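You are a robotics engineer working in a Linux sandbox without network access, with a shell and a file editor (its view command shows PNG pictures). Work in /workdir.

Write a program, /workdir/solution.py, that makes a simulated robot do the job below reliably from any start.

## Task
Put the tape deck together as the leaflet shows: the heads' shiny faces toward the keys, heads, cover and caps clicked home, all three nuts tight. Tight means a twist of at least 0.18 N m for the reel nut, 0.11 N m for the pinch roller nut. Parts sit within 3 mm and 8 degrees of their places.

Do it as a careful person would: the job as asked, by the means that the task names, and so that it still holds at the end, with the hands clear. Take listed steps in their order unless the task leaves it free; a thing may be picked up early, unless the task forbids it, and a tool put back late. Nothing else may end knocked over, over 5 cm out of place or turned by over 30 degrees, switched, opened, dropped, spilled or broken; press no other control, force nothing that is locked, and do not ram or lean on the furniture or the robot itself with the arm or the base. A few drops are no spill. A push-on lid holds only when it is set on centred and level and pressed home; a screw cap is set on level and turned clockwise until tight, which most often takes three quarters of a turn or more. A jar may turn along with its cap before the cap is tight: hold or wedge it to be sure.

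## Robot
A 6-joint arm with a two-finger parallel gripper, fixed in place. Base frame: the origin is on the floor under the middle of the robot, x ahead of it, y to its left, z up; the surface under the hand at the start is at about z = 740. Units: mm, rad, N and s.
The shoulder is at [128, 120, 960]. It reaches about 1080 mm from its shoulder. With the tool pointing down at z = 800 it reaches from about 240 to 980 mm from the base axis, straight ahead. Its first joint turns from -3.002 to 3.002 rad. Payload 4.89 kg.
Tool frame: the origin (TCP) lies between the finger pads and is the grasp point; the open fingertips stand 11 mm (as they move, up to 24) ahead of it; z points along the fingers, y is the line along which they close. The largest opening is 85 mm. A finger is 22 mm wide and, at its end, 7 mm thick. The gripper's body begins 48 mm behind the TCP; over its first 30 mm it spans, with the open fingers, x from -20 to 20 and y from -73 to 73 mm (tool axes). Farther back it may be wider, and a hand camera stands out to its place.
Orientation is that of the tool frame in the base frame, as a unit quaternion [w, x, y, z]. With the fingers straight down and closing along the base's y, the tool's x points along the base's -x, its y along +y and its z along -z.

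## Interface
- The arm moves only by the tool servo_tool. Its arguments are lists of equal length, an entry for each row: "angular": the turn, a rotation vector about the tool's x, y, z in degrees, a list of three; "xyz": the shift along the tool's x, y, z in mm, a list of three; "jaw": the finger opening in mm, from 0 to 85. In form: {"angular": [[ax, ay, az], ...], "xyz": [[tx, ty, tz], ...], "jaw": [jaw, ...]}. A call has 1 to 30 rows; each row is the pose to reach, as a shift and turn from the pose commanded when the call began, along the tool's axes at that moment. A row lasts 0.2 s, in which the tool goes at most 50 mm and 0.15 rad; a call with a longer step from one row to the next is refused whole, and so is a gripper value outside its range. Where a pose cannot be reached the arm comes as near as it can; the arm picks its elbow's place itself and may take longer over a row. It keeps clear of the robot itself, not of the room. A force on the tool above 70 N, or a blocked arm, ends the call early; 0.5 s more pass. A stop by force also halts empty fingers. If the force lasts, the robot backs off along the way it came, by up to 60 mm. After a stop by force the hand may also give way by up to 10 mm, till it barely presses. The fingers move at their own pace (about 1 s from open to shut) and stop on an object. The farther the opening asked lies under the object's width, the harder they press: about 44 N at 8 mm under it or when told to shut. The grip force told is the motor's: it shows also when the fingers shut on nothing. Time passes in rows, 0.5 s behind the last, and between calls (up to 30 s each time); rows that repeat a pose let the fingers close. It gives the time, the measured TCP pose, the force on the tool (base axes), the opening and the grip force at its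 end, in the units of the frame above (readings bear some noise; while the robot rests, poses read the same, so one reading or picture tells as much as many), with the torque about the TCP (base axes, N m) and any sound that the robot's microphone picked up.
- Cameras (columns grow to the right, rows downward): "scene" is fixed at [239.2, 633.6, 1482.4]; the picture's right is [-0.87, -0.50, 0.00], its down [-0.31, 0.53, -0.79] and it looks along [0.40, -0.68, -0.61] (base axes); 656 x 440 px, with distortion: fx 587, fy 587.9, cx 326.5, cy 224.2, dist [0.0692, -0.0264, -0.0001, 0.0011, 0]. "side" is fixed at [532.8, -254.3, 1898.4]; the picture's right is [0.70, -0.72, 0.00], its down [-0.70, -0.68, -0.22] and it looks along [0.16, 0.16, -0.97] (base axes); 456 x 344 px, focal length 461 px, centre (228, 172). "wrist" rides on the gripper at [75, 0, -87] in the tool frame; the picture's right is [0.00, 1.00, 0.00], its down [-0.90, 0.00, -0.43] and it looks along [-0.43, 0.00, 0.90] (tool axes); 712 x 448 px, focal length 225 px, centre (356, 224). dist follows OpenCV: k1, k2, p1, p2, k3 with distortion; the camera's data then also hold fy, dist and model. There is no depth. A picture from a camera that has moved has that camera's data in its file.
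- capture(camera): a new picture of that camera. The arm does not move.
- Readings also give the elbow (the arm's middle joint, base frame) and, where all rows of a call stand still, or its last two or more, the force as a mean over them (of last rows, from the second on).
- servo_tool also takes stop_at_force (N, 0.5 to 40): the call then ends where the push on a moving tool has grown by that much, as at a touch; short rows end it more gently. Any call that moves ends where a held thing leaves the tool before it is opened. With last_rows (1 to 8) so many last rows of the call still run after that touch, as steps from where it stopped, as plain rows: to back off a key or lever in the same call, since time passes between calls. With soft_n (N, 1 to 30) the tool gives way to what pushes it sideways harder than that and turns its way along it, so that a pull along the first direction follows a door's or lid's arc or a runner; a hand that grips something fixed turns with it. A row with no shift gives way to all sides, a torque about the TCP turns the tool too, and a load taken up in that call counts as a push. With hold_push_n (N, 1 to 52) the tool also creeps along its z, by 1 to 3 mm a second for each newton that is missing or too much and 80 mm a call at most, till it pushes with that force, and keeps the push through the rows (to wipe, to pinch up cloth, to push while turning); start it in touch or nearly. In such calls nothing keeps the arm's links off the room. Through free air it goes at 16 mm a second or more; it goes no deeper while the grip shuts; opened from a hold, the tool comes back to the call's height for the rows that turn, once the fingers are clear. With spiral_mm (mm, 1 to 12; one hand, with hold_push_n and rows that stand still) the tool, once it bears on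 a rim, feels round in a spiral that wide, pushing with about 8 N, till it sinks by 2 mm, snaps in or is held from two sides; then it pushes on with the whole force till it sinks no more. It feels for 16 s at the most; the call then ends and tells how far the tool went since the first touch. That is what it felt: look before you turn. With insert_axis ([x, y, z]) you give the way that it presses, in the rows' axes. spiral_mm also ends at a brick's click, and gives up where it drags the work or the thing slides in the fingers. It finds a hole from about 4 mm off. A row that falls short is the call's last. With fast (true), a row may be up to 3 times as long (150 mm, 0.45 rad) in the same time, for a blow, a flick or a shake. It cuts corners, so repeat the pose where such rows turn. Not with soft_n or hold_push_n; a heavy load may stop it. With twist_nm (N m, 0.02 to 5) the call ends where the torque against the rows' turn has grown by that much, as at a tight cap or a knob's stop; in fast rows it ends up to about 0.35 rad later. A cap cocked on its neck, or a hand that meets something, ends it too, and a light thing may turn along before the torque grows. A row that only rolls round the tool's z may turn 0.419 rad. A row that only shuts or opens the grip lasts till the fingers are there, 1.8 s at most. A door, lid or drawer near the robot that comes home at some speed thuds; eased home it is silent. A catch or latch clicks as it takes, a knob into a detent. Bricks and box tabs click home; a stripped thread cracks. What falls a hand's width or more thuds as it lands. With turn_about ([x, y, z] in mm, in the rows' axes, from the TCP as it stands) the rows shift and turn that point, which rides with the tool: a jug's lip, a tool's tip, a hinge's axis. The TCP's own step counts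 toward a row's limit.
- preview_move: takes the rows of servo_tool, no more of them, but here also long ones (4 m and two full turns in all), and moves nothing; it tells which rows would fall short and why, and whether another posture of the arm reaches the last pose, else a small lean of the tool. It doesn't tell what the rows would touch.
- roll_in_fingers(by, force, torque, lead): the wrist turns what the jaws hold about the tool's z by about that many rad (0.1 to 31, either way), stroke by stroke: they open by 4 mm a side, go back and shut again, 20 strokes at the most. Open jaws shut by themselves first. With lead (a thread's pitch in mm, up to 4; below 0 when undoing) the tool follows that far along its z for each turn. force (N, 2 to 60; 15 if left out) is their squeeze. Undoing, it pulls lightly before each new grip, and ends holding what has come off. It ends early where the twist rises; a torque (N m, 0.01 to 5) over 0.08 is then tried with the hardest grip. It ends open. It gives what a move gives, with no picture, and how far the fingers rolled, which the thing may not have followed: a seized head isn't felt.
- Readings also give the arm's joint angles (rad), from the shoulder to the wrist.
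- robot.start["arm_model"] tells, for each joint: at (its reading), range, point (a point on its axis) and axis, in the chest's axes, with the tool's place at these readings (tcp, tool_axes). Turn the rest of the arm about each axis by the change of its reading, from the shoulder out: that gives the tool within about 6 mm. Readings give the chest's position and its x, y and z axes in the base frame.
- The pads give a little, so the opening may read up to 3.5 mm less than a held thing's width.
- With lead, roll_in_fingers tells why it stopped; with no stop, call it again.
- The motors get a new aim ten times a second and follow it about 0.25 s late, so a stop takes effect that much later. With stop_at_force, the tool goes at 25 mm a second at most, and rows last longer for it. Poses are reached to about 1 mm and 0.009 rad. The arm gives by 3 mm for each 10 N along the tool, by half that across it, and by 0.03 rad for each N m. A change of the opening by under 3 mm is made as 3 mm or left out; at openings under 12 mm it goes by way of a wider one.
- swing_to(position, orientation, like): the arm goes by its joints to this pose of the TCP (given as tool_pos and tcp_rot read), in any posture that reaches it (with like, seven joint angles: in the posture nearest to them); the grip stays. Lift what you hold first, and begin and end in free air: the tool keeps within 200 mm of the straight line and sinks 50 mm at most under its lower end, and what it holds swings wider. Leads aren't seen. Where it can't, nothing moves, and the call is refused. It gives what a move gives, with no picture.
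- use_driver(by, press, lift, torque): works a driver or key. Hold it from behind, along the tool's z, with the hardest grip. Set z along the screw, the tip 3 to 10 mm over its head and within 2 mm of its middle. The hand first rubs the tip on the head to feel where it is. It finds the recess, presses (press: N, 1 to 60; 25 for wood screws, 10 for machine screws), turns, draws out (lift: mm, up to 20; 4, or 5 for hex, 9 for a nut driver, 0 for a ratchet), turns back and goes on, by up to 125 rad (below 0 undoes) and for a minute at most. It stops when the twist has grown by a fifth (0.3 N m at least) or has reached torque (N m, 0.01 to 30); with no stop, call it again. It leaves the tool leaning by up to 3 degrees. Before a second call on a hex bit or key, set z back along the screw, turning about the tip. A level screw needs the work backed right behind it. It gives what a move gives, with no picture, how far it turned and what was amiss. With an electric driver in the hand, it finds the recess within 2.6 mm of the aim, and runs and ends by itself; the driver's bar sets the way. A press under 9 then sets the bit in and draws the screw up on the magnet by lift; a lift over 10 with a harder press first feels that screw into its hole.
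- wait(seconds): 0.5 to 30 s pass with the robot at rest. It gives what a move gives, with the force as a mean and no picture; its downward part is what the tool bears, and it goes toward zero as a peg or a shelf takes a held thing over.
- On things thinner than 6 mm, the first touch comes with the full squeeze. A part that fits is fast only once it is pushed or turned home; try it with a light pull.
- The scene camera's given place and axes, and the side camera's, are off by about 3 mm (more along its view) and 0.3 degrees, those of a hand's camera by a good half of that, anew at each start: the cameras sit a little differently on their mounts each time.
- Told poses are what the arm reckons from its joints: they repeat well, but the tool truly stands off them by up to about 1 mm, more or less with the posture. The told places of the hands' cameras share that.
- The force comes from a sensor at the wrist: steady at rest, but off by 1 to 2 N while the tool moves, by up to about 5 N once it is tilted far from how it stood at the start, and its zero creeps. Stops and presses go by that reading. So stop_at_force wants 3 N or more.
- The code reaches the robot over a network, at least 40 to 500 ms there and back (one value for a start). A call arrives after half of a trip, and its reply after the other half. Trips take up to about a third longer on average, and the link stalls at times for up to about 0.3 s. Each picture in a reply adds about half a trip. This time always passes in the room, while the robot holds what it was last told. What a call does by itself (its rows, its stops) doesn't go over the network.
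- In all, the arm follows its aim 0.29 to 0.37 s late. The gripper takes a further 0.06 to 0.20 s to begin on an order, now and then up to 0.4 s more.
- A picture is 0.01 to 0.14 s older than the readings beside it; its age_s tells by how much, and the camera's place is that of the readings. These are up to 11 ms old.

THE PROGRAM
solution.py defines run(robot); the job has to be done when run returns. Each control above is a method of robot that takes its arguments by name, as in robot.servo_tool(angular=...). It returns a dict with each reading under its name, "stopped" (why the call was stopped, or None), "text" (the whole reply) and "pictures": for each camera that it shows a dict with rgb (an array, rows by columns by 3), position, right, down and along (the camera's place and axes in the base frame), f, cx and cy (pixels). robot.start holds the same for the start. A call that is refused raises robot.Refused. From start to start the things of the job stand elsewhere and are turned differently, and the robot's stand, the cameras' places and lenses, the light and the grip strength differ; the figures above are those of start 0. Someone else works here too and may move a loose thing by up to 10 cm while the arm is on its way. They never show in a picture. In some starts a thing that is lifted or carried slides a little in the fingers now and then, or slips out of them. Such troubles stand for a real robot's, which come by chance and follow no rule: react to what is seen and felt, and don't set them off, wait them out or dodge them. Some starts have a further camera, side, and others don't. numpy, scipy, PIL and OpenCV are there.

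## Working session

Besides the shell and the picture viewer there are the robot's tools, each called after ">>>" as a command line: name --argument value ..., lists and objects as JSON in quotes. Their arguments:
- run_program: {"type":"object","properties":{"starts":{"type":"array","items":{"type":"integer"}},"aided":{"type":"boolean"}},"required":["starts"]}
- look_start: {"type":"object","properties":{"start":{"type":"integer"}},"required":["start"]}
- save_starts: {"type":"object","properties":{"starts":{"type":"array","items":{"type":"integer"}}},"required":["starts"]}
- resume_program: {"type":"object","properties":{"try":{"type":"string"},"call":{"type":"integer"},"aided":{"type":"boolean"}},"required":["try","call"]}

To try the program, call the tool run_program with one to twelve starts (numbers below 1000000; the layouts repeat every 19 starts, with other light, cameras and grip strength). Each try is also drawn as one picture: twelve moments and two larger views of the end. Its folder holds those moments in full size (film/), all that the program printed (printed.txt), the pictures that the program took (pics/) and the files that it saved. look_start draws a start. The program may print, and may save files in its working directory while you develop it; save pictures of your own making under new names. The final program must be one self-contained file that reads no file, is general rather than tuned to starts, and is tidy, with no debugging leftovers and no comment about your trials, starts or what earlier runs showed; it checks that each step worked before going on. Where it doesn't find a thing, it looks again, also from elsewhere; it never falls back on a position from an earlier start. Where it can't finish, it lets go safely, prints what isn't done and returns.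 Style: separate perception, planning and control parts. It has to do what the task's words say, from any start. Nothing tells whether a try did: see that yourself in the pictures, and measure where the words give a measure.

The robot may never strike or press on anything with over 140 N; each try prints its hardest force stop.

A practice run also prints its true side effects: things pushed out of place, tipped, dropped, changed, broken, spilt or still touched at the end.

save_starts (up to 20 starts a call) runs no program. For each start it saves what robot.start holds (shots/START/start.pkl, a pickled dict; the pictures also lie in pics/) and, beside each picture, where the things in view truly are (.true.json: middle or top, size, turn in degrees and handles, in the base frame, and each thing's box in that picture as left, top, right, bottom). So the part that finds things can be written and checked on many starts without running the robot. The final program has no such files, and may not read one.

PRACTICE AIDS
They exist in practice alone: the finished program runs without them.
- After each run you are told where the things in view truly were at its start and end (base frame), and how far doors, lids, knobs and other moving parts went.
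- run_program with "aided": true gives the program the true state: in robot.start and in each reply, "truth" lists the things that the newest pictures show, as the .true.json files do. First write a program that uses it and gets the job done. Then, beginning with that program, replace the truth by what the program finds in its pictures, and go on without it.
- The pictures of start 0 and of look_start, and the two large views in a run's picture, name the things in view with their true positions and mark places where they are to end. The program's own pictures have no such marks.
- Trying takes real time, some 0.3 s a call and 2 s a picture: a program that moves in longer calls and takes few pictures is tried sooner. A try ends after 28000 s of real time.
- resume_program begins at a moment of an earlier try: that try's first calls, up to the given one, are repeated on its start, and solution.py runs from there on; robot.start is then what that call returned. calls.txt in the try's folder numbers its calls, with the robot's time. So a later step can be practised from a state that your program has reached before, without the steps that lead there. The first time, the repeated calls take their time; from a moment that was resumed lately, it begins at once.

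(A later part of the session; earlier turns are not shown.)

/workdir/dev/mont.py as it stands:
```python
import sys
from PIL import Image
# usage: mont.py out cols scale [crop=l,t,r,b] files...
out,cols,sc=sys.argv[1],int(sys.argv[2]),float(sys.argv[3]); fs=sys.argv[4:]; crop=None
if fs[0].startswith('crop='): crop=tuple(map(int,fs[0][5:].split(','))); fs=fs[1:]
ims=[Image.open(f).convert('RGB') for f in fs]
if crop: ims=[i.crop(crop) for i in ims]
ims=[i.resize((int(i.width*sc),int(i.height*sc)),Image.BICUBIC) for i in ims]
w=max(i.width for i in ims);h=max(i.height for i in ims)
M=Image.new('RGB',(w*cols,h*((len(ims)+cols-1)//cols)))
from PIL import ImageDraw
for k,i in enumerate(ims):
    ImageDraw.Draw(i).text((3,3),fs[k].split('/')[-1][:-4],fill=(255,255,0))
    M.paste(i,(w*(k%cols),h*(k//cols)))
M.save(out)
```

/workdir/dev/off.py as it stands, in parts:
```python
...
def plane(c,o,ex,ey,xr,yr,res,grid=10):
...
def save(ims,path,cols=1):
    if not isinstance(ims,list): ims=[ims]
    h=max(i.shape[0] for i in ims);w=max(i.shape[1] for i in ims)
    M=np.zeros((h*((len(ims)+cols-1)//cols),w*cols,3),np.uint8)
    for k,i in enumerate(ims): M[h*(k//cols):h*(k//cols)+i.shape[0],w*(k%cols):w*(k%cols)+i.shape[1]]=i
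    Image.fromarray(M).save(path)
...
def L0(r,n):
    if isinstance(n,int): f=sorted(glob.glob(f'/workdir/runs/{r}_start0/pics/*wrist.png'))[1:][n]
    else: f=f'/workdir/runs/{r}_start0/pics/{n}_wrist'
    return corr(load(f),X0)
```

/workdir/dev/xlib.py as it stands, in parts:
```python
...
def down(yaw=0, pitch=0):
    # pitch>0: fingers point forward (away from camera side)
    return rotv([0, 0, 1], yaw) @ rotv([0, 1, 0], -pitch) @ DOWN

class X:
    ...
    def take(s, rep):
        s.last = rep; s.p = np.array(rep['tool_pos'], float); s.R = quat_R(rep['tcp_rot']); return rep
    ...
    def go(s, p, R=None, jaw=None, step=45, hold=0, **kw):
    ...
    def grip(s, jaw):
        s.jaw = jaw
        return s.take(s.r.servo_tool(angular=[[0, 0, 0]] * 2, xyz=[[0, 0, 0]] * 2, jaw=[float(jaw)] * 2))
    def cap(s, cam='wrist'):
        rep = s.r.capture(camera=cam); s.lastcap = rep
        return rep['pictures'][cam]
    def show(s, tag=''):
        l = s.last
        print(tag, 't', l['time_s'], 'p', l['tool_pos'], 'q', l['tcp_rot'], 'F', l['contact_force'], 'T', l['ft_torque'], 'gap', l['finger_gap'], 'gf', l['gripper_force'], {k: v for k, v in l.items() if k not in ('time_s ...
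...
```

View /tmp/a.png

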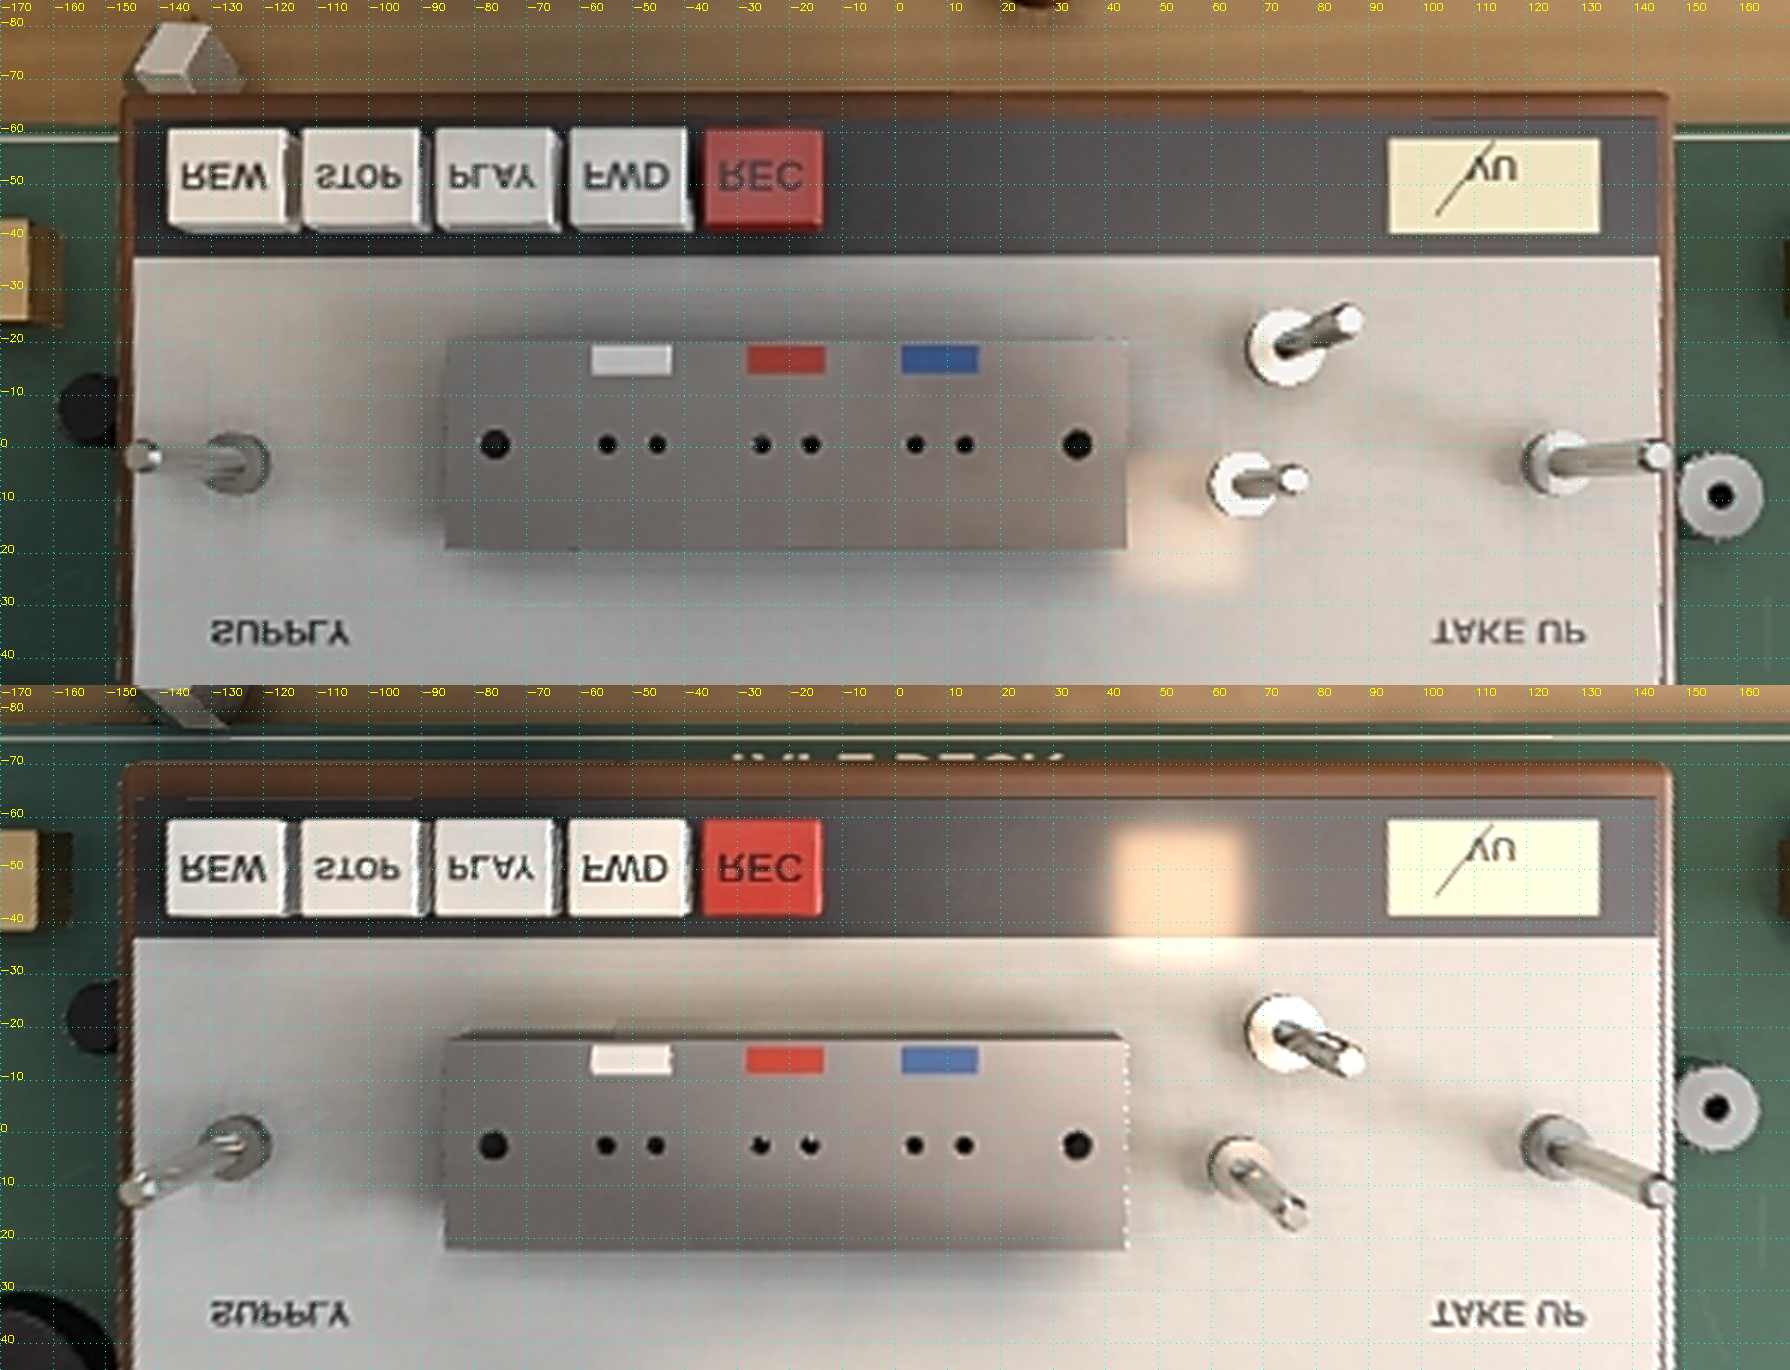

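View /tmp/b.png

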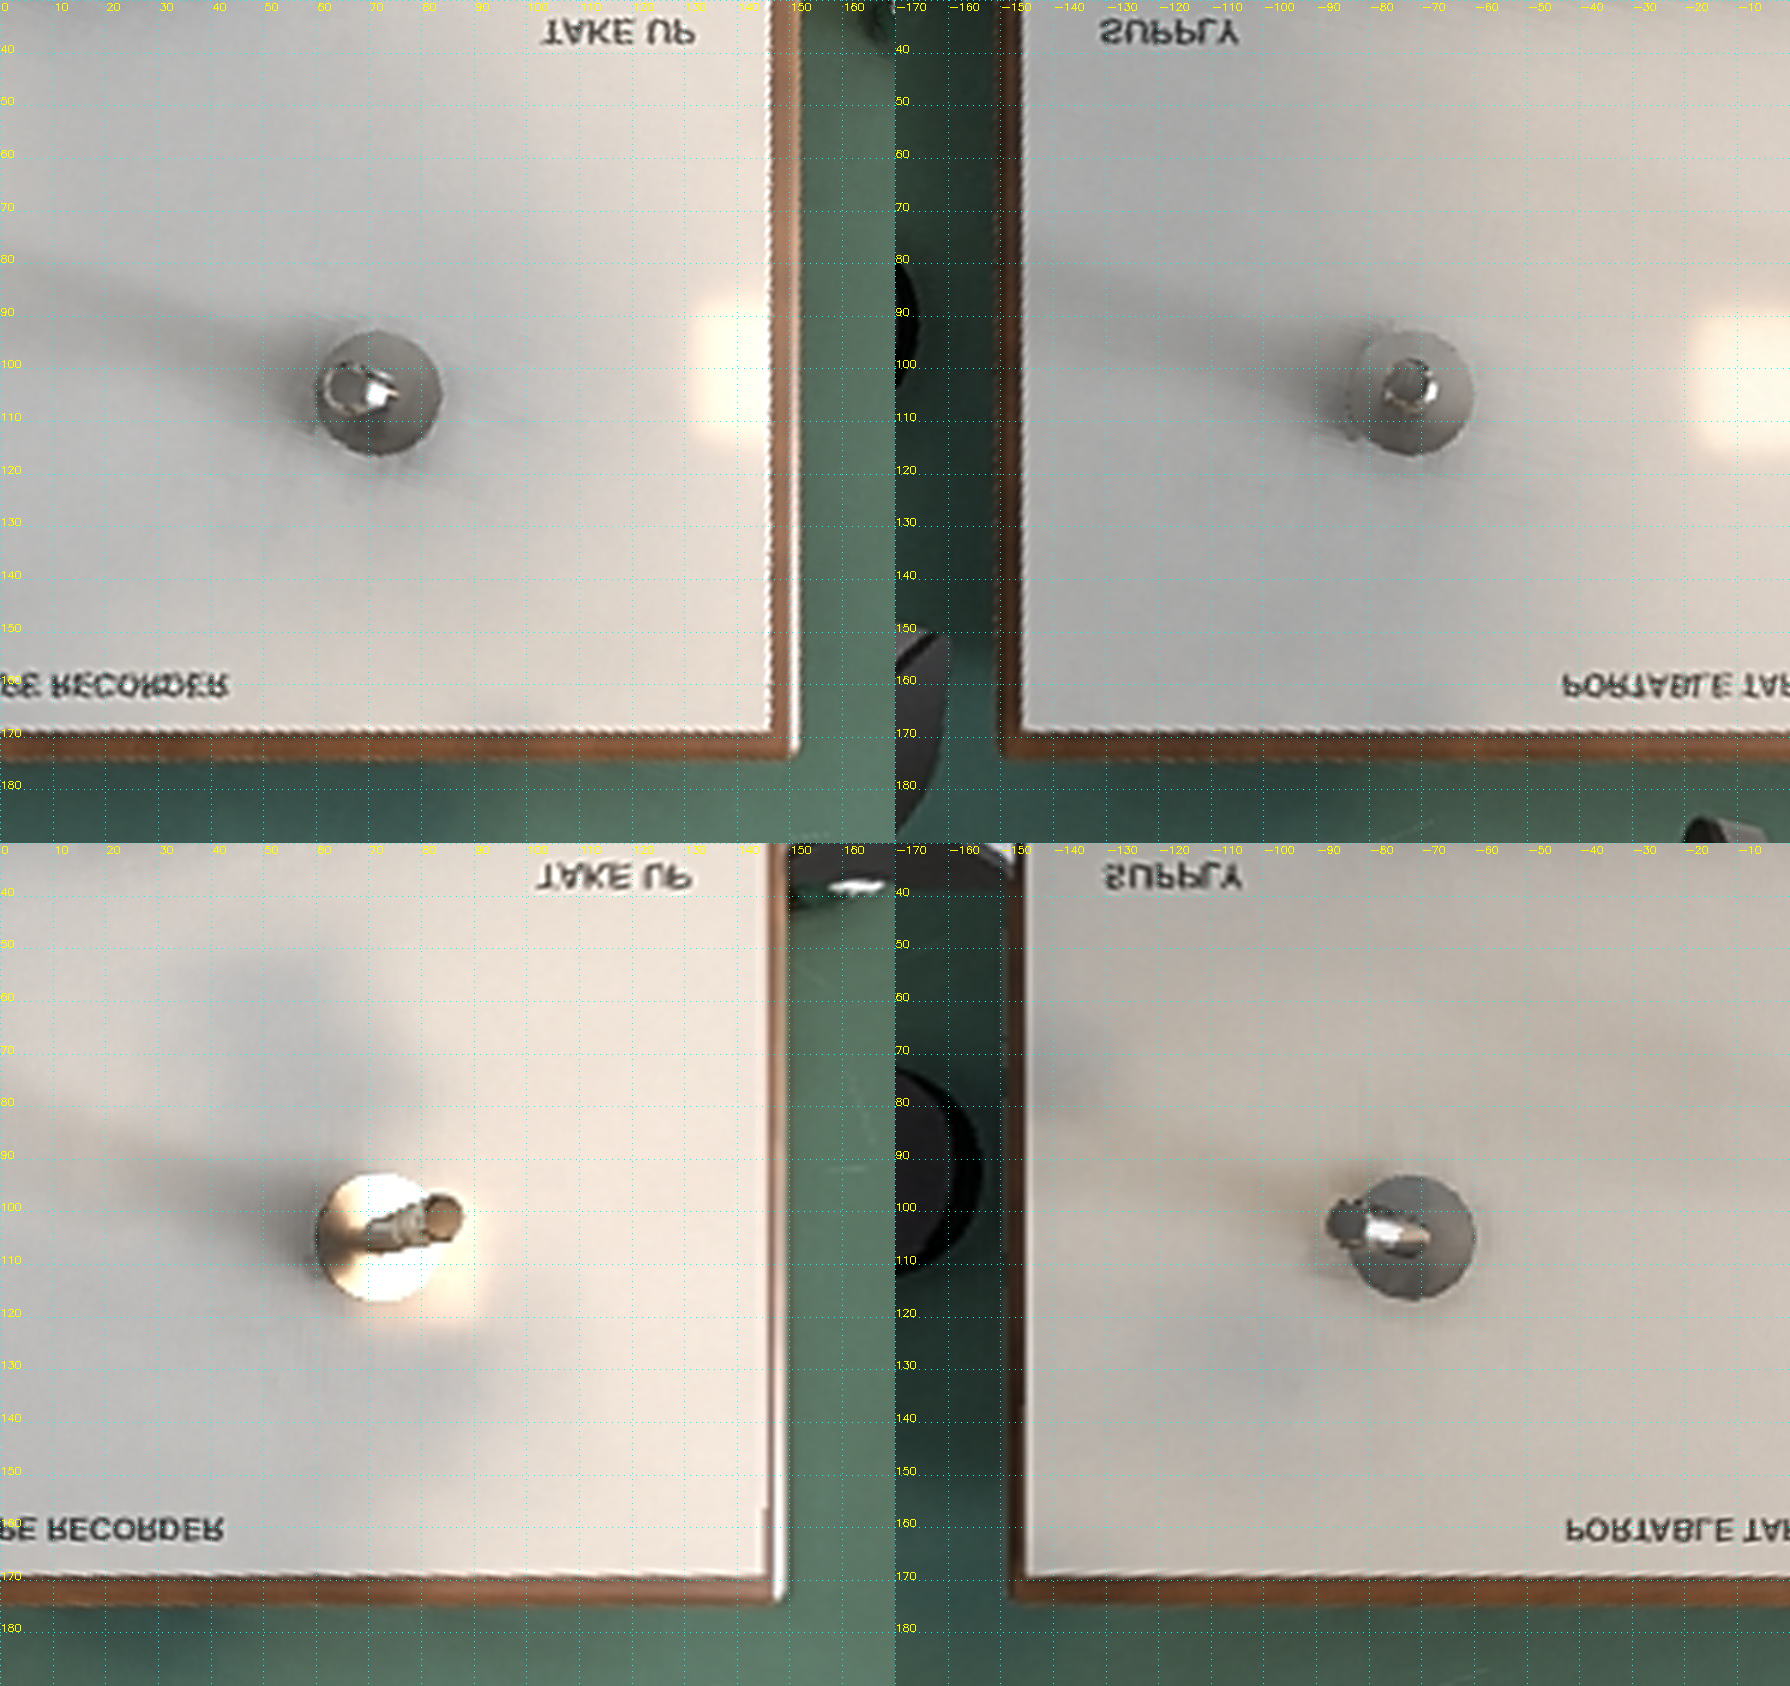

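```bash
cd /workdir/dev; python3 -c "
from off import *
def vert(c,P,w=16,z=(800,865)):
    P=np.array([*P,0.]); d=P-c['position']; d[2]=0; d/=np.linalg.norm(d); ex=np.array([d[1],-d[0],0])
    return plane(c,P,ex,[0,0,-1],(-w,w),(-z[1],-z[0]),0.125,5)
ims=[]
for c,P in [(L0('004','026'),(838,-142.5)),(L0('004','026'),(838,1.5)),(L0('004','019'),(838,-142.5)),(L0('004','021'),(714,-143.5)),(L0('004','021'),(736,-195.5)),(L0('004','019'),(736,54.5)),(L0('003','009'),(736,54.5)),(L0('003','014'),(714,-143.5)),(L0('003','014'),(740,-135.5)),(L0('003','014'),(736,-195.5)),(L0('003','025'),(736,54.5)),(L0('003','033'),(740,-135.5)),(L0('003','033'),(714,-143.5)),(L0('004','041'),(838,-142.5))]:
    ims.append(vert(c,P))
save(ims,'/tmp/a.png',7)
ims=[plane(L0('004','048'),[913,-392,761],[0,-1,0],[1,0,0],(-75,75),(-75,75),0.2),plane(L0('003','028'),[913,252,761],[0,-1,0],[1,0,0],(-75,75),(-75,75),0.2)]
ims+=[np.array(Image.open('../runs/004_start0/pics/046_wrist.png').crop((181,0,531,350)).resize((750,750),Image.BICUBIC).convert('RGB')),np.array(Image.open('../runs/004_start0/pics/055_wrist.png').crop((256,100,456,300)).resize((750,750),Image.BICUBIC).convert('RGB'))]
save(ims,'/tmp/b.png',2)
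"
```

```text
(no output)
```

View /tmp/a.png

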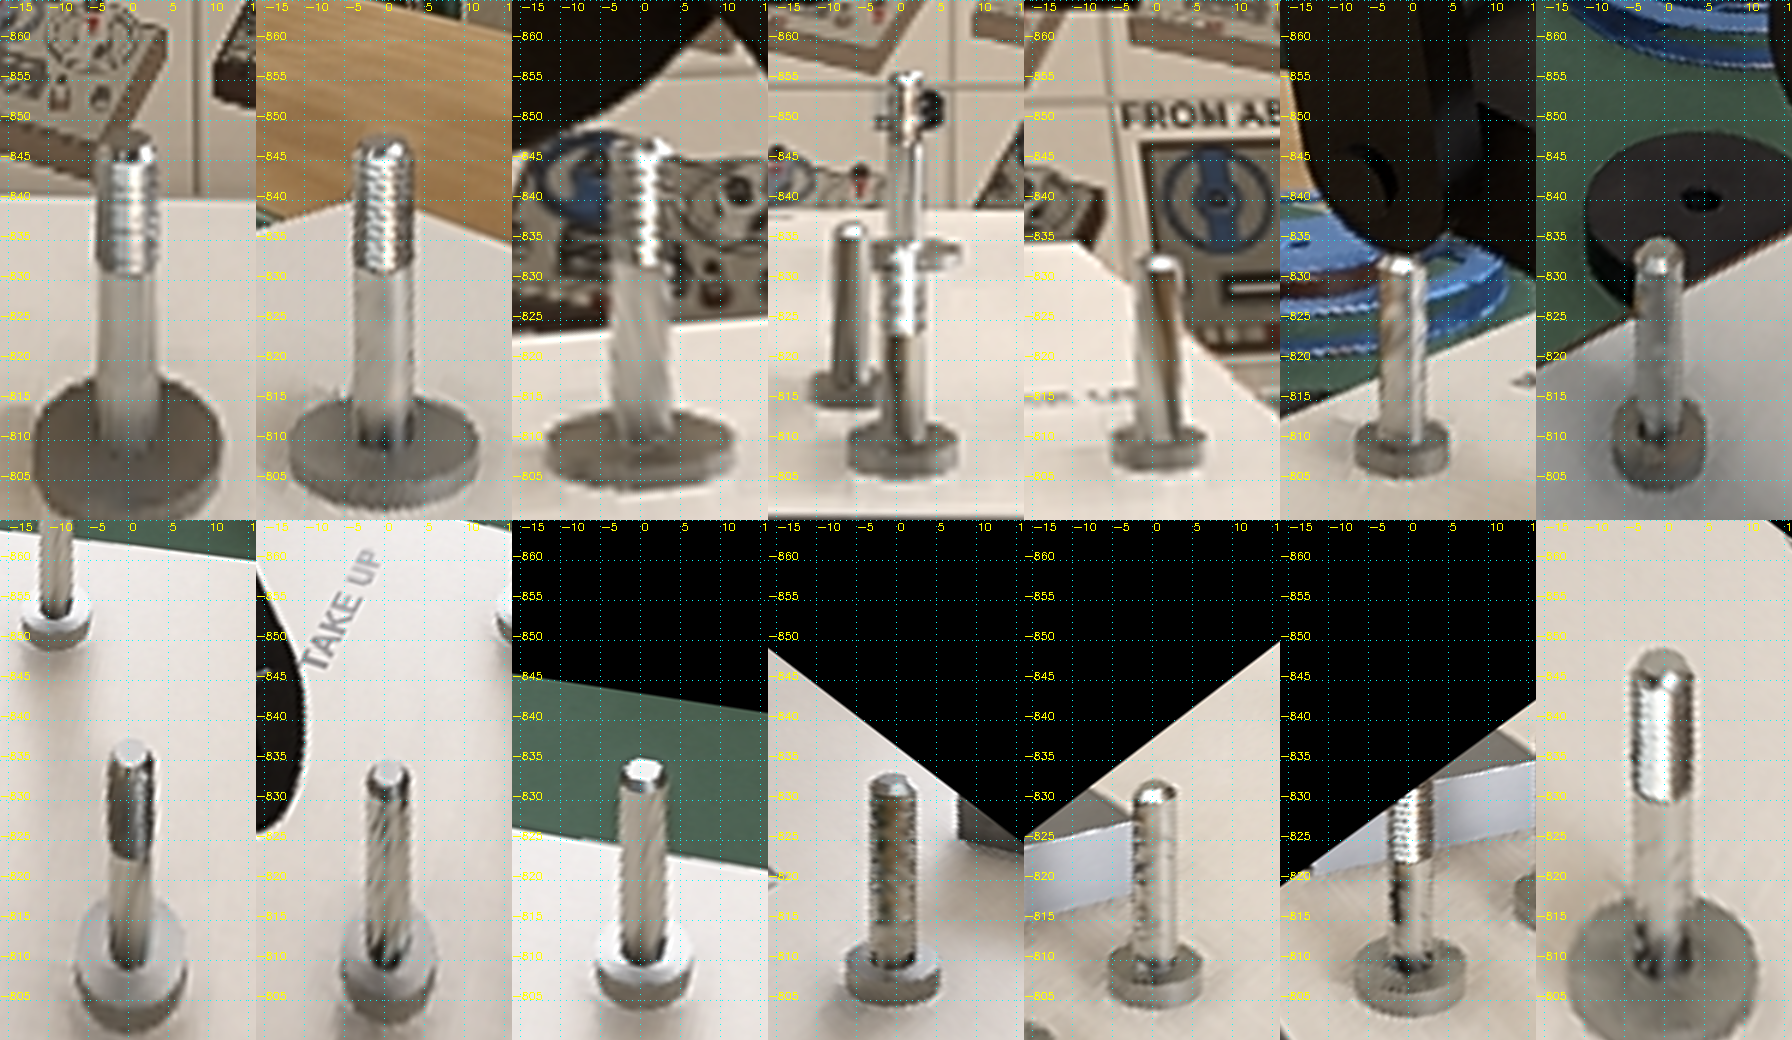

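View /tmp/b.png

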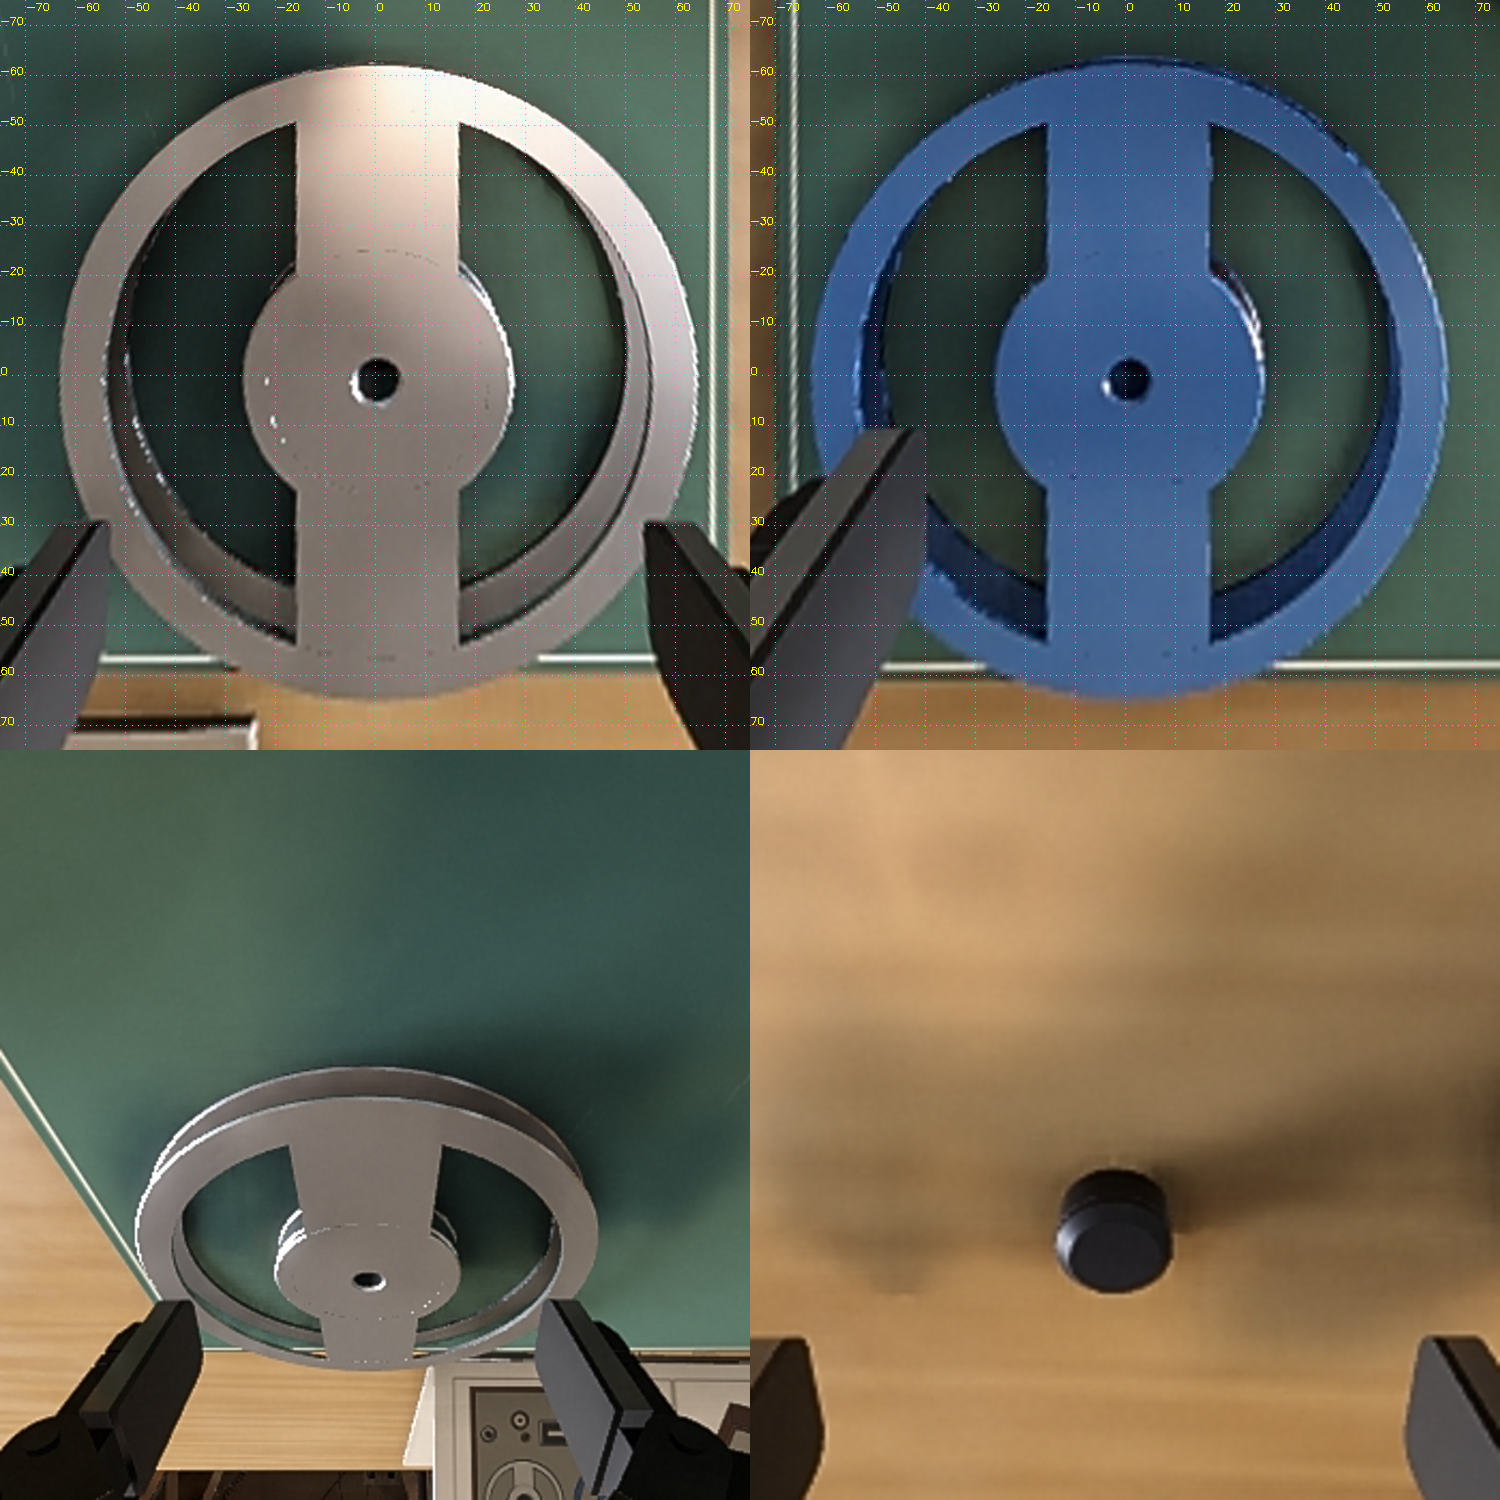

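```bash
cd /workdir; cat > dev/e4.py <<'E'
def run(robot):
    x = X(robot)
    cp, cR = x.p.copy(), x.R.copy()
    def step(d, w=(0,0,0), n=1, hold=0):
        nonlocal cp, cR
        xs=[list(np.array(d,float)*(i+1)/n) for i in range(n)]; ws=[list(np.array(w,float)*(i+1)/n) for i in range(n)]
        xs+=[xs[-1]]*hold; ws+=[ws[-1]]*hold
        x.take(robot.servo_tool(angular=ws, xyz=xs, jaw=[85]*len(xs)))
        cp = cp + cR @ np.array(d,float); cR = cR @ Rot.from_rotvec(np.radians(w)).as_matrix()
        print(d, w, 'err', np.round(x.p-cp,2), np.round(np.degrees(Rot.from_matrix(x.R@cR.T).as_rotvec()),2), x.last['time_s'])
    step([0,0,0]); step([0,0,100],n=3); step([0,0,0]); step([0,0,0],hold=3)
    for k in range(4): step([0.3,0,0])
    for k in range(4): step([-0.3,0,0])
    for k in range(3): step([0,0.5,0])
    for k in range(3): step([0,0,3])
    step([0,0,20]); step([0,0,-20]); step([30,30,0]); step([-30,-30,0]); step([0,0,0],[0,0,30],4); step([0,0,0],[0,0,-30],4)
    step([0,0,0],[0.3,0,0]); step([0,0,0],[0.3,0,0]); step([0,0,0],[0,0.3,0]);
    print('touch')
    for jaw in (85,54,28,14,0):
        x.go([450,-60,775], down(), jaw=jaw); x.grip(jaw)
        x.go([450,-60,745], step=3, stop_at_force=4); x.show('touch %d'%jaw)
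        x.take(robot.wait(seconds=0.5)); x.show()
        x.go([450,-60,780])
    print(x.last['text'])
    x.go([450,-60,1000], jaw=20)
    for yaw in (-60,30,120):
        x.go([400,360,1200], down(yaw,0)); x.show(); x.cap('scene')
    x.cap()
    x.go([400,360,1200], down(30,0), jaw=85); x.grip(85); x.cap('scene')
    x.go([400,360,1200], down(120,0), jaw=85); x.cap('scene')
E
cat dev/xlib.py dev/e4.py > solution.py
```

```text
(no output)
```

>>> run_program --starts '[0]' --aided true

```text
start 0: the program ran to its end; ended at 83 s after 65 calls; force stops 0; side effects: none; picture: runs/006_start0/film.png
truly, at the start (base frame, mm): reel platter middle [817.0, 152.0, 754.0], turned -90.0 degrees; supply reel middle [913.0, 252.0, 755.0], turned -90.0 degrees; guide roller middle [565.0, -15.0, 747.0], turned -17.0 degrees; reel platter middle [535.0, -144.0, 745.0], turned 98.0 degrees; take-up reel middle [913.0, -392.0, 755.0], turned -90.0 degrees; guide roller middle [646.0, -452.0, 756.0], turned -128.0 degrees; capstan sleeve middle [650.0, 256.0, 759.0], turned -61.0 degrees; pinch roller middle [598.0, -109.0, 746.0], turned 12.0 degrees; reel nut middle [803.0, 275.0, 757.0], turned -90.0 degrees; roller cap middle [719.0, 124.0, 755.0], turned -111.0 degrees; reel nut middle [594.0, -369.0, 748.0], turned -121.0 degrees; roller cap middle [551.0, -231.0, 746.0], turned 138.0 degrees; erase head middle [631.0, 107.0, 751.0], turned 180.0 degrees; record head middle [596.0, 175.0, 748.0], turned -101.0 degrees; playback head middle [585.0, 137.0, 748.0], turned 56.0 degrees; head cover middle [685.0, -360.0, 767.0], turned -90.0 degrees
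truly, at the end (base frame, mm): reel platter middle [817.0, 152.0, 754.0], turned -90.0 degrees; supply reel middle [913.0, 252.0, 755.0], turned -90.0 degrees; guide roller middle [565.0, -15.0, 747.0], turned -17.0 degrees; reel platter middle [535.0, -144.0, 745.0], turned 98.0 degrees; take-up reel middle [913.0, -392.0, 755.0], turned -90.0 degrees; guide roller middle [646.0, -452.0, 756.0], turned -128.0 degrees; capstan sleeve middle [650.0, 256.0, 759.0], turned -61.0 degrees; pinch roller middle [598.0, -109.0, 746.0], turned 12.0 degrees; reel nut middle [803.0, 275.0, 757.0], turned -90.0 degrees; roller cap middle [719.0, 124.0, 755.0], turned -111.0 degrees; reel nut middle [594.0, -369.0, 748.0], turned -121.0 degrees; roller cap middle [551.0, -231.0, 746.0], turned 138.0 degrees; erase head middle [631.0, 107.0, 751.0], turned 180.0 degrees; record head middle [596.0, 175.0, 748.0], turned -101.0 degrees; playback head middle [585.0, 137.0, 748.0], turned 56.0 degrees; head cover middle [685.0, -360.0, 767.0], turned -90.0 degrees
 now lies on the row's line, as far along as the tool got
touch 14 t 53.6 p [449.6, -59.6, 764.4] q [0.0, 0.001, 1.0, 0.0] F [-0.5, 0.3, 1.6] T [-0.05, 0.01, 0.02] gap 14.5 gf 0.1 {'stopped': "stopped in row 6: the force on the tool changed by as much as was asked; the commanded pose now lies on the row's line, as far along as the tool got", "joints allow a turn about the tool's z of": [3.491, -2.443], 'stopped in row 6': "the force on the tool changed by as much as was asked; the commanded pose now lies on the row's line, as far along as the tool got"}
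 t 54.8 p [449.6, -59.6, 764.5] q [0.0, 0.001, 1.0, 0.0] F [-0.1, -0.2, 0.2] T [0.02, -0.05, 0.02] gap 14.5 gf 0.0 {'mean force': [0.04, 0.06, 0.12]}
STOP stopped in row 6: the force on the tool changed by as much as was asked; the commanded pose now lies on the row's line, as far along as the tool got
touch 0 t 60.4 p [450.3, -60.1, 763.8] q [0.0, 0.001, 1.0, 0.0] F [0.1, -0.4, -0.1] T [0.09, 0.0, 0.02] gap 0.0 gf 32.3 {'stopped': "stopped in row 6: the force on the tool changed by as much as was asked; the commanded pose now lies on the row's line, as far along as the tool got", "joints allow a turn about the tool's z of": [3.491, -2.443], 'stopped in row 6': "the force on the tool changed by as much as was asked; the commanded pose now lies on the row's line, as far along as the tool got"}
 t 61.6 p [450.2, -60.0, 763.8] q [0.0, 0.001, 1.0, 0.0] F [-0.1, -0.6, -0.3] T [0.11, -0.02, 0.01] gap 0.0 gf 32.9 {'mean force': [-0.25, -0.57, 0.13]}
time_s: 62.5
tool_pos: [450.0, -59.9, 780.3]
tcp_rot: [0.001, 0.001, 1.0, 0.0]
contact_force: [0.0, -0.2, -0.8]
ft_torque: [0.02, -0.01, -0.01]
finger_gap: 0.0
gripper_force: 32.2
joint angles: [-0.499, 0.23, 0.0, 2.452, 2.684, 1.569, -0.497]
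elbow: [149.0, -40.2, 1374.1]
joints allow a turn about the tool's z of: [3.491, -2.443]
chest position: [-0.0, 0.1, 960.1]
chest axes: [[1.0, 0.0, 0.0], [0.0, 1.0, 0.0], [0.0, 0.0, 1.0]]
 t 67.2 p [398.1, 359.7, 1199.6] q [0.001, 0.499, 0.866, 0.0] F [0.4, -0.7, -0.7] T [0.13, 0.02, -0.01] gap 20.0 gf 0.1 {"joints allow a turn about the tool's z of": [1.396, -4.538]}
 t 70.8 p [400.6, 359.7, 1200.4] q [-0.002, -0.26, 0.966, 0.001] F [-0.4, -0.7, 0.3] T [0.11, -0.07, 0.01] gap 20.0 gf 0.1 {"joints allow a turn about the tool's z of": [2.967, -2.967]}
 t 74.4 p [400.4, 359.8, 1200.5] q [0.0, 0.866, -0.5, -0.001] F [-0.5, 0.0, 0.0] T [0.02, -0.07, -0.01] gap 20.0 gf 0.0 {"joints allow a turn about the tool's z of": [4.538, -1.396]}
```

```bash
cd /workdir/runs; d=$(ls -d * | tail -1); cut -c1-190 $d/printed.txt; ls $d/pics/*png
```

```text
[0, 0, 0] (0, 0, 0) err [0.  0.1 0. ] [0. 0. 0.] 0.9
[0, 0, 100] (0, 0, 0) err [ 0.3  0.  -0.4] [0.   0.11 0.  ] 2.2
[0, 0, 0] (0, 0, 0) err [ 0.3  0.  -0.1] [0. 0. 0.] 3.2
[0, 0, 0] (0, 0, 0) err [ 0.3  0.  -0.1] [0. 0. 0.] 4.8
[0.3, 0, 0] (0, 0, 0) err [ 0.6  0.  -0.1] [0. 0. 0.] 5.8
[0.3, 0, 0] (0, 0, 0) err [-0.5  0.2  0. ] [0. 0. 0.] 6.7
[0.3, 0, 0] (0, 0, 0) err [-0.2  0.2 -0.1] [0. 0. 0.] 7.7
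[0.3, 0, 0] (0, 0, 0) err [ 0.1  0.2 -0.1] [0. 0. 0.] 8.6
[-0.3, 0, 0] (0, 0, 0) err [-0.2  0.2 -0.1] [0. 0. 0.] 9.6
[-0.3, 0, 0] (0, 0, 0) err [-0.5  0.2 -0.1] [0. 0. 0.] 10.5
[-0.3, 0, 0] (0, 0, 0) err [ 0.8 -0.2  0.1] [0. 0. 0.] 11.5
[-0.3, 0, 0] (0, 0, 0) err [ 0.4 -0.1  0.1] [0. 0. 0.] 12.4
[0, 0.5, 0] (0, 0, 0) err [-0.4  0.2  0. ] [0. 0. 0.] 13.3
[0, 0.5, 0] (0, 0, 0) err [-0.4 -0.4  0. ] [0. 0. 0.] 14.3
[0, 0.5, 0] (0, 0, 0) err [0.1 0.8 0.1] [0. 0. 0.] 15.2
[0, 0, 3] (0, 0, 0) err [ 0.3  0.5 -0.1] [0. 0. 0.] 16.2
[0, 0, 3] (0, 0, 0) err [0.2 0.4 0. ] [0. 0. 0.] 17.1
[0, 0, 3] (0, 0, 0) err [ 0.3  0.5 -0.4] [0. 0. 0.] 18.1
[0, 0, 20] (0, 0, 0) err [ 0.1  0.5 -0.2] [0. 0. 0.] 19.0
[0, 0, -20] (0, 0, 0) err [ 0.1  0.4 -0.4] [0. 0. 0.] 20.0
[30, 30, 0] (0, 0, 0) err [ 0.3  0.2 -0.1] [-0.11 -0.23  0.  ] 20.9
[-30, -30, 0] (0, 0, 0) err [-0.6 -0.1 -0.1] [0.11 0.11 0.  ] 21.8
[0, 0, 0] [0, 0, 30] err [-0.7  0.   0. ] [ 0.    0.   -0.02] 23.4
[0, 0, 0] [0, 0, -30] err [-0.1  0.4  0. ] [0.   0.   0.11] 25.0
[0, 0, 0] [0.3, 0, 0] err [-0.1  0.4  0. ] [ 0.3  -0.   -0.11] 25.9
[0, 0, 0] [0.3, 0, 0] err [ 0.1  0.7 -0.1] [ 0.14 -0.23 -0.11] 26.9
[0, 0, 0] [0, 0.3, 0] err [ 0.   0.5 -0.1] [-0.09 -0.07 -0.11] 27.8
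touch
STOP stopped in row 11: the force on the tool changed by as much as was asked; the commanded pose now lies on the row's line, as far along as the tool got
touch 85 t 33.5 p [450.3, -60.3, 751.1] q [-0.001, 0.001, 1.0, 0.0] F [-0.7, 0.0, 1.6] T [0.04, -0.02, -0.04] gap 85.2 gf 0.6 {'stopped': "stopped in row 11: the force on the tool changed by
 t 34.7 p [450.4, -60.5, 751.1] q [-0.001, 0.001, 1.0, 0.0] F [-0.1, -0.6, 0.4] T [0.08, 0.0, -0.02] gap 85.2 gf 0.6 {'mean force': [-0.05, -0.55, 0.53]}
STOP stopped in row 7: the force on the tool changed by as much as was asked; the commanded pose now lies on the row's line, as far along as the tool got
touch 54 t 40.5 p [449.6, -59.9, 760.2] q [0.0, 0.001, 1.0, 0.0] F [-0.4, 0.2, 0.8] T [-0.01, -0.03, -0.01] gap 54.5 gf 0.0 {'stopped': "stopped in row 7: the force on the tool changed by as
 t 41.6 p [449.7, -60.0, 760.2] q [0.0, 0.001, 1.0, 0.0] F [-0.5, -0.3, 0.8] T [0.04, -0.06, 0.0] gap 54.5 gf 0.1 {'mean force': [-0.31, -0.16, 0.58]}
STOP stopped in row 6: the force on the tool changed by as much as was asked; the commanded pose now lies on the row's line, as far along as the tool got
touch 28 t 47.1 p [450.4, -60.2, 763.7] q [0.0, -0.003, 1.0, 0.0] F [-0.5, -0.6, 1.2] T [0.08, -0.08, -0.01] gap 28.5 gf 0.0 {'stopped': "stopped in row 6: the force on the tool changed by a
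 t 48.2 p [450.4, -60.2, 763.7] q [0.0, -0.003, 1.0, 0.0] F [-0.1, -0.8, 0.7] T [0.11, -0.06, -0.01] gap 28.5 gf 0.1 {'mean force': [-0.08, -0.61, 0.55]}
STOP stopped in row 6: the force on the tool changed by as much as was asked; the commanded pose now lies on the row's line, as far along as the tool got
touch 14 t 53.6 p [449.6, -59.6, 764.4] q [0.0, 0.001, 1.0, 0.0] F [-0.5, 0.3, 1.6] T [-0.05, 0.01, 0.02] gap 14.5 gf 0.1 {'stopped': "stopped in row 6: the force on the tool changed by as m
 t 54.8 p [449.6, -59.6, 764.5] q [0.0, 0.001, 1.0, 0.0] F [-0.1, -0.2, 0.2] T [0.02, -0.05, 0.02] gap 14.5 gf 0.0 {'mean force': [0.04, 0.06, 0.12]}
STOP stopped in row 6: the force on the tool changed by as much as was asked; the commanded pose now lies on the row's line, as far along as the tool got
touch 0 t 60.4 p [450.3, -60.1, 763.8] q [0.0, 0.001, 1.0, 0.0] F [0.1, -0.4, -0.1] T [0.09, 0.0, 0.02] gap 0.0 gf 32.3 {'stopped': "stopped in row 6: the force on the tool changed by as muc
 t 61.6 p [450.2, -60.0, 763.8] q [0.0, 0.001, 1.0, 0.0] F [-0.1, -0.6, -0.3] T [0.11, -0.02, 0.01] gap 0.0 gf 32.9 {'mean force': [-0.25, -0.57, 0.13]}
time_s: 62.5
tool_pos: [450.0, -59.9, 780.3]
tcp_rot: [0.001, 0.001, 1.0, 0.0]
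contact_force: [0.0, -0.2, -0.8]
ft_torque: [0.02, -0.01, -0.01]
finger_gap: 0.0
gripper_force: 32.2
joint angles: [-0.499, 0.23, 0.0, 2.452, 2.684, 1.569, -0.497]
elbow: [149.0, -40.2, 1374.1]
joints allow a turn about the tool's z of: [3.491, -2.443]
chest position: [-0.0, 0.1, 960.1]
chest axes: [[1.0, 0.0, 0.0], [0.0, 1.0, 0.0], [0.0, 0.0, 1.0]]
 t 67.2 p [398.1, 359.7, 1199.6] q [0.001, 0.499, 0.866, 0.0] F [0.4, -0.7, -0.7] T [0.13, 0.02, -0.01] gap 20.0 gf 0.1 {"joints allow a turn about the tool's z of": [1.396, -4.538]}
 t 70.8 p [400.6, 359.7, 1200.4] q [-0.002, -0.26, 0.966, 0.001] F [-0.4, -0.7, 0.3] T [0.11, -0.07, 0.01] gap 20.0 gf 0.1 {"joints allow a turn about the tool's z of": [2.967, -2.967]}
 t 74.4 p [400.4, 359.8, 1200.5] q [0.0, 0.866, -0.5, -0.001] F [-0.5, 0.0, 0.0] T [0.02, -0.07, -0.01] gap 20.0 gf 0.0 {"joints allow a turn about the tool's z of": [4.538, -1.396]}
006_start0/pics/000_scene.png
006_start0/pics/000_side.png
006_start0/pics/000_wrist.png
006_start0/pics/066_scene.png
006_start0/pics/068_scene.png
006_start0/pics/070_scene.png
006_start0/pics/071_wrist.png
006_start0/pics/074_scene.png
006_start0/pics/076_scene.png
```

```bash
cd /workdir/dev; cat >> off.py <<'E'
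def projd(c,P):
    P=np.asarray(P,float)-c['position']; z=P@c['along']; x=(P@c['right'])/z; y=(P@c['down'])/z
    k1,k2,p1,p2,k3=c['dist']; r2=x*x+y*y; g=1+k1*r2+k2*r2*r2
    return np.stack([c['cx']+c['f']*(x*g+2*p1*x*y+p2*(r2+2*x*x)), c['cy']+c['fy']*(y*g+p1*(r2+2*y*y)+2*p2*x*y)],-1)
E
python3 ../dev/mont.py /tmp/a.png 2 1.5 ../runs/006_start0/pics/{066_scene,068_scene,070_scene,071_wrist,074_scene,076_scene}.png
```

```text
(no output)
```

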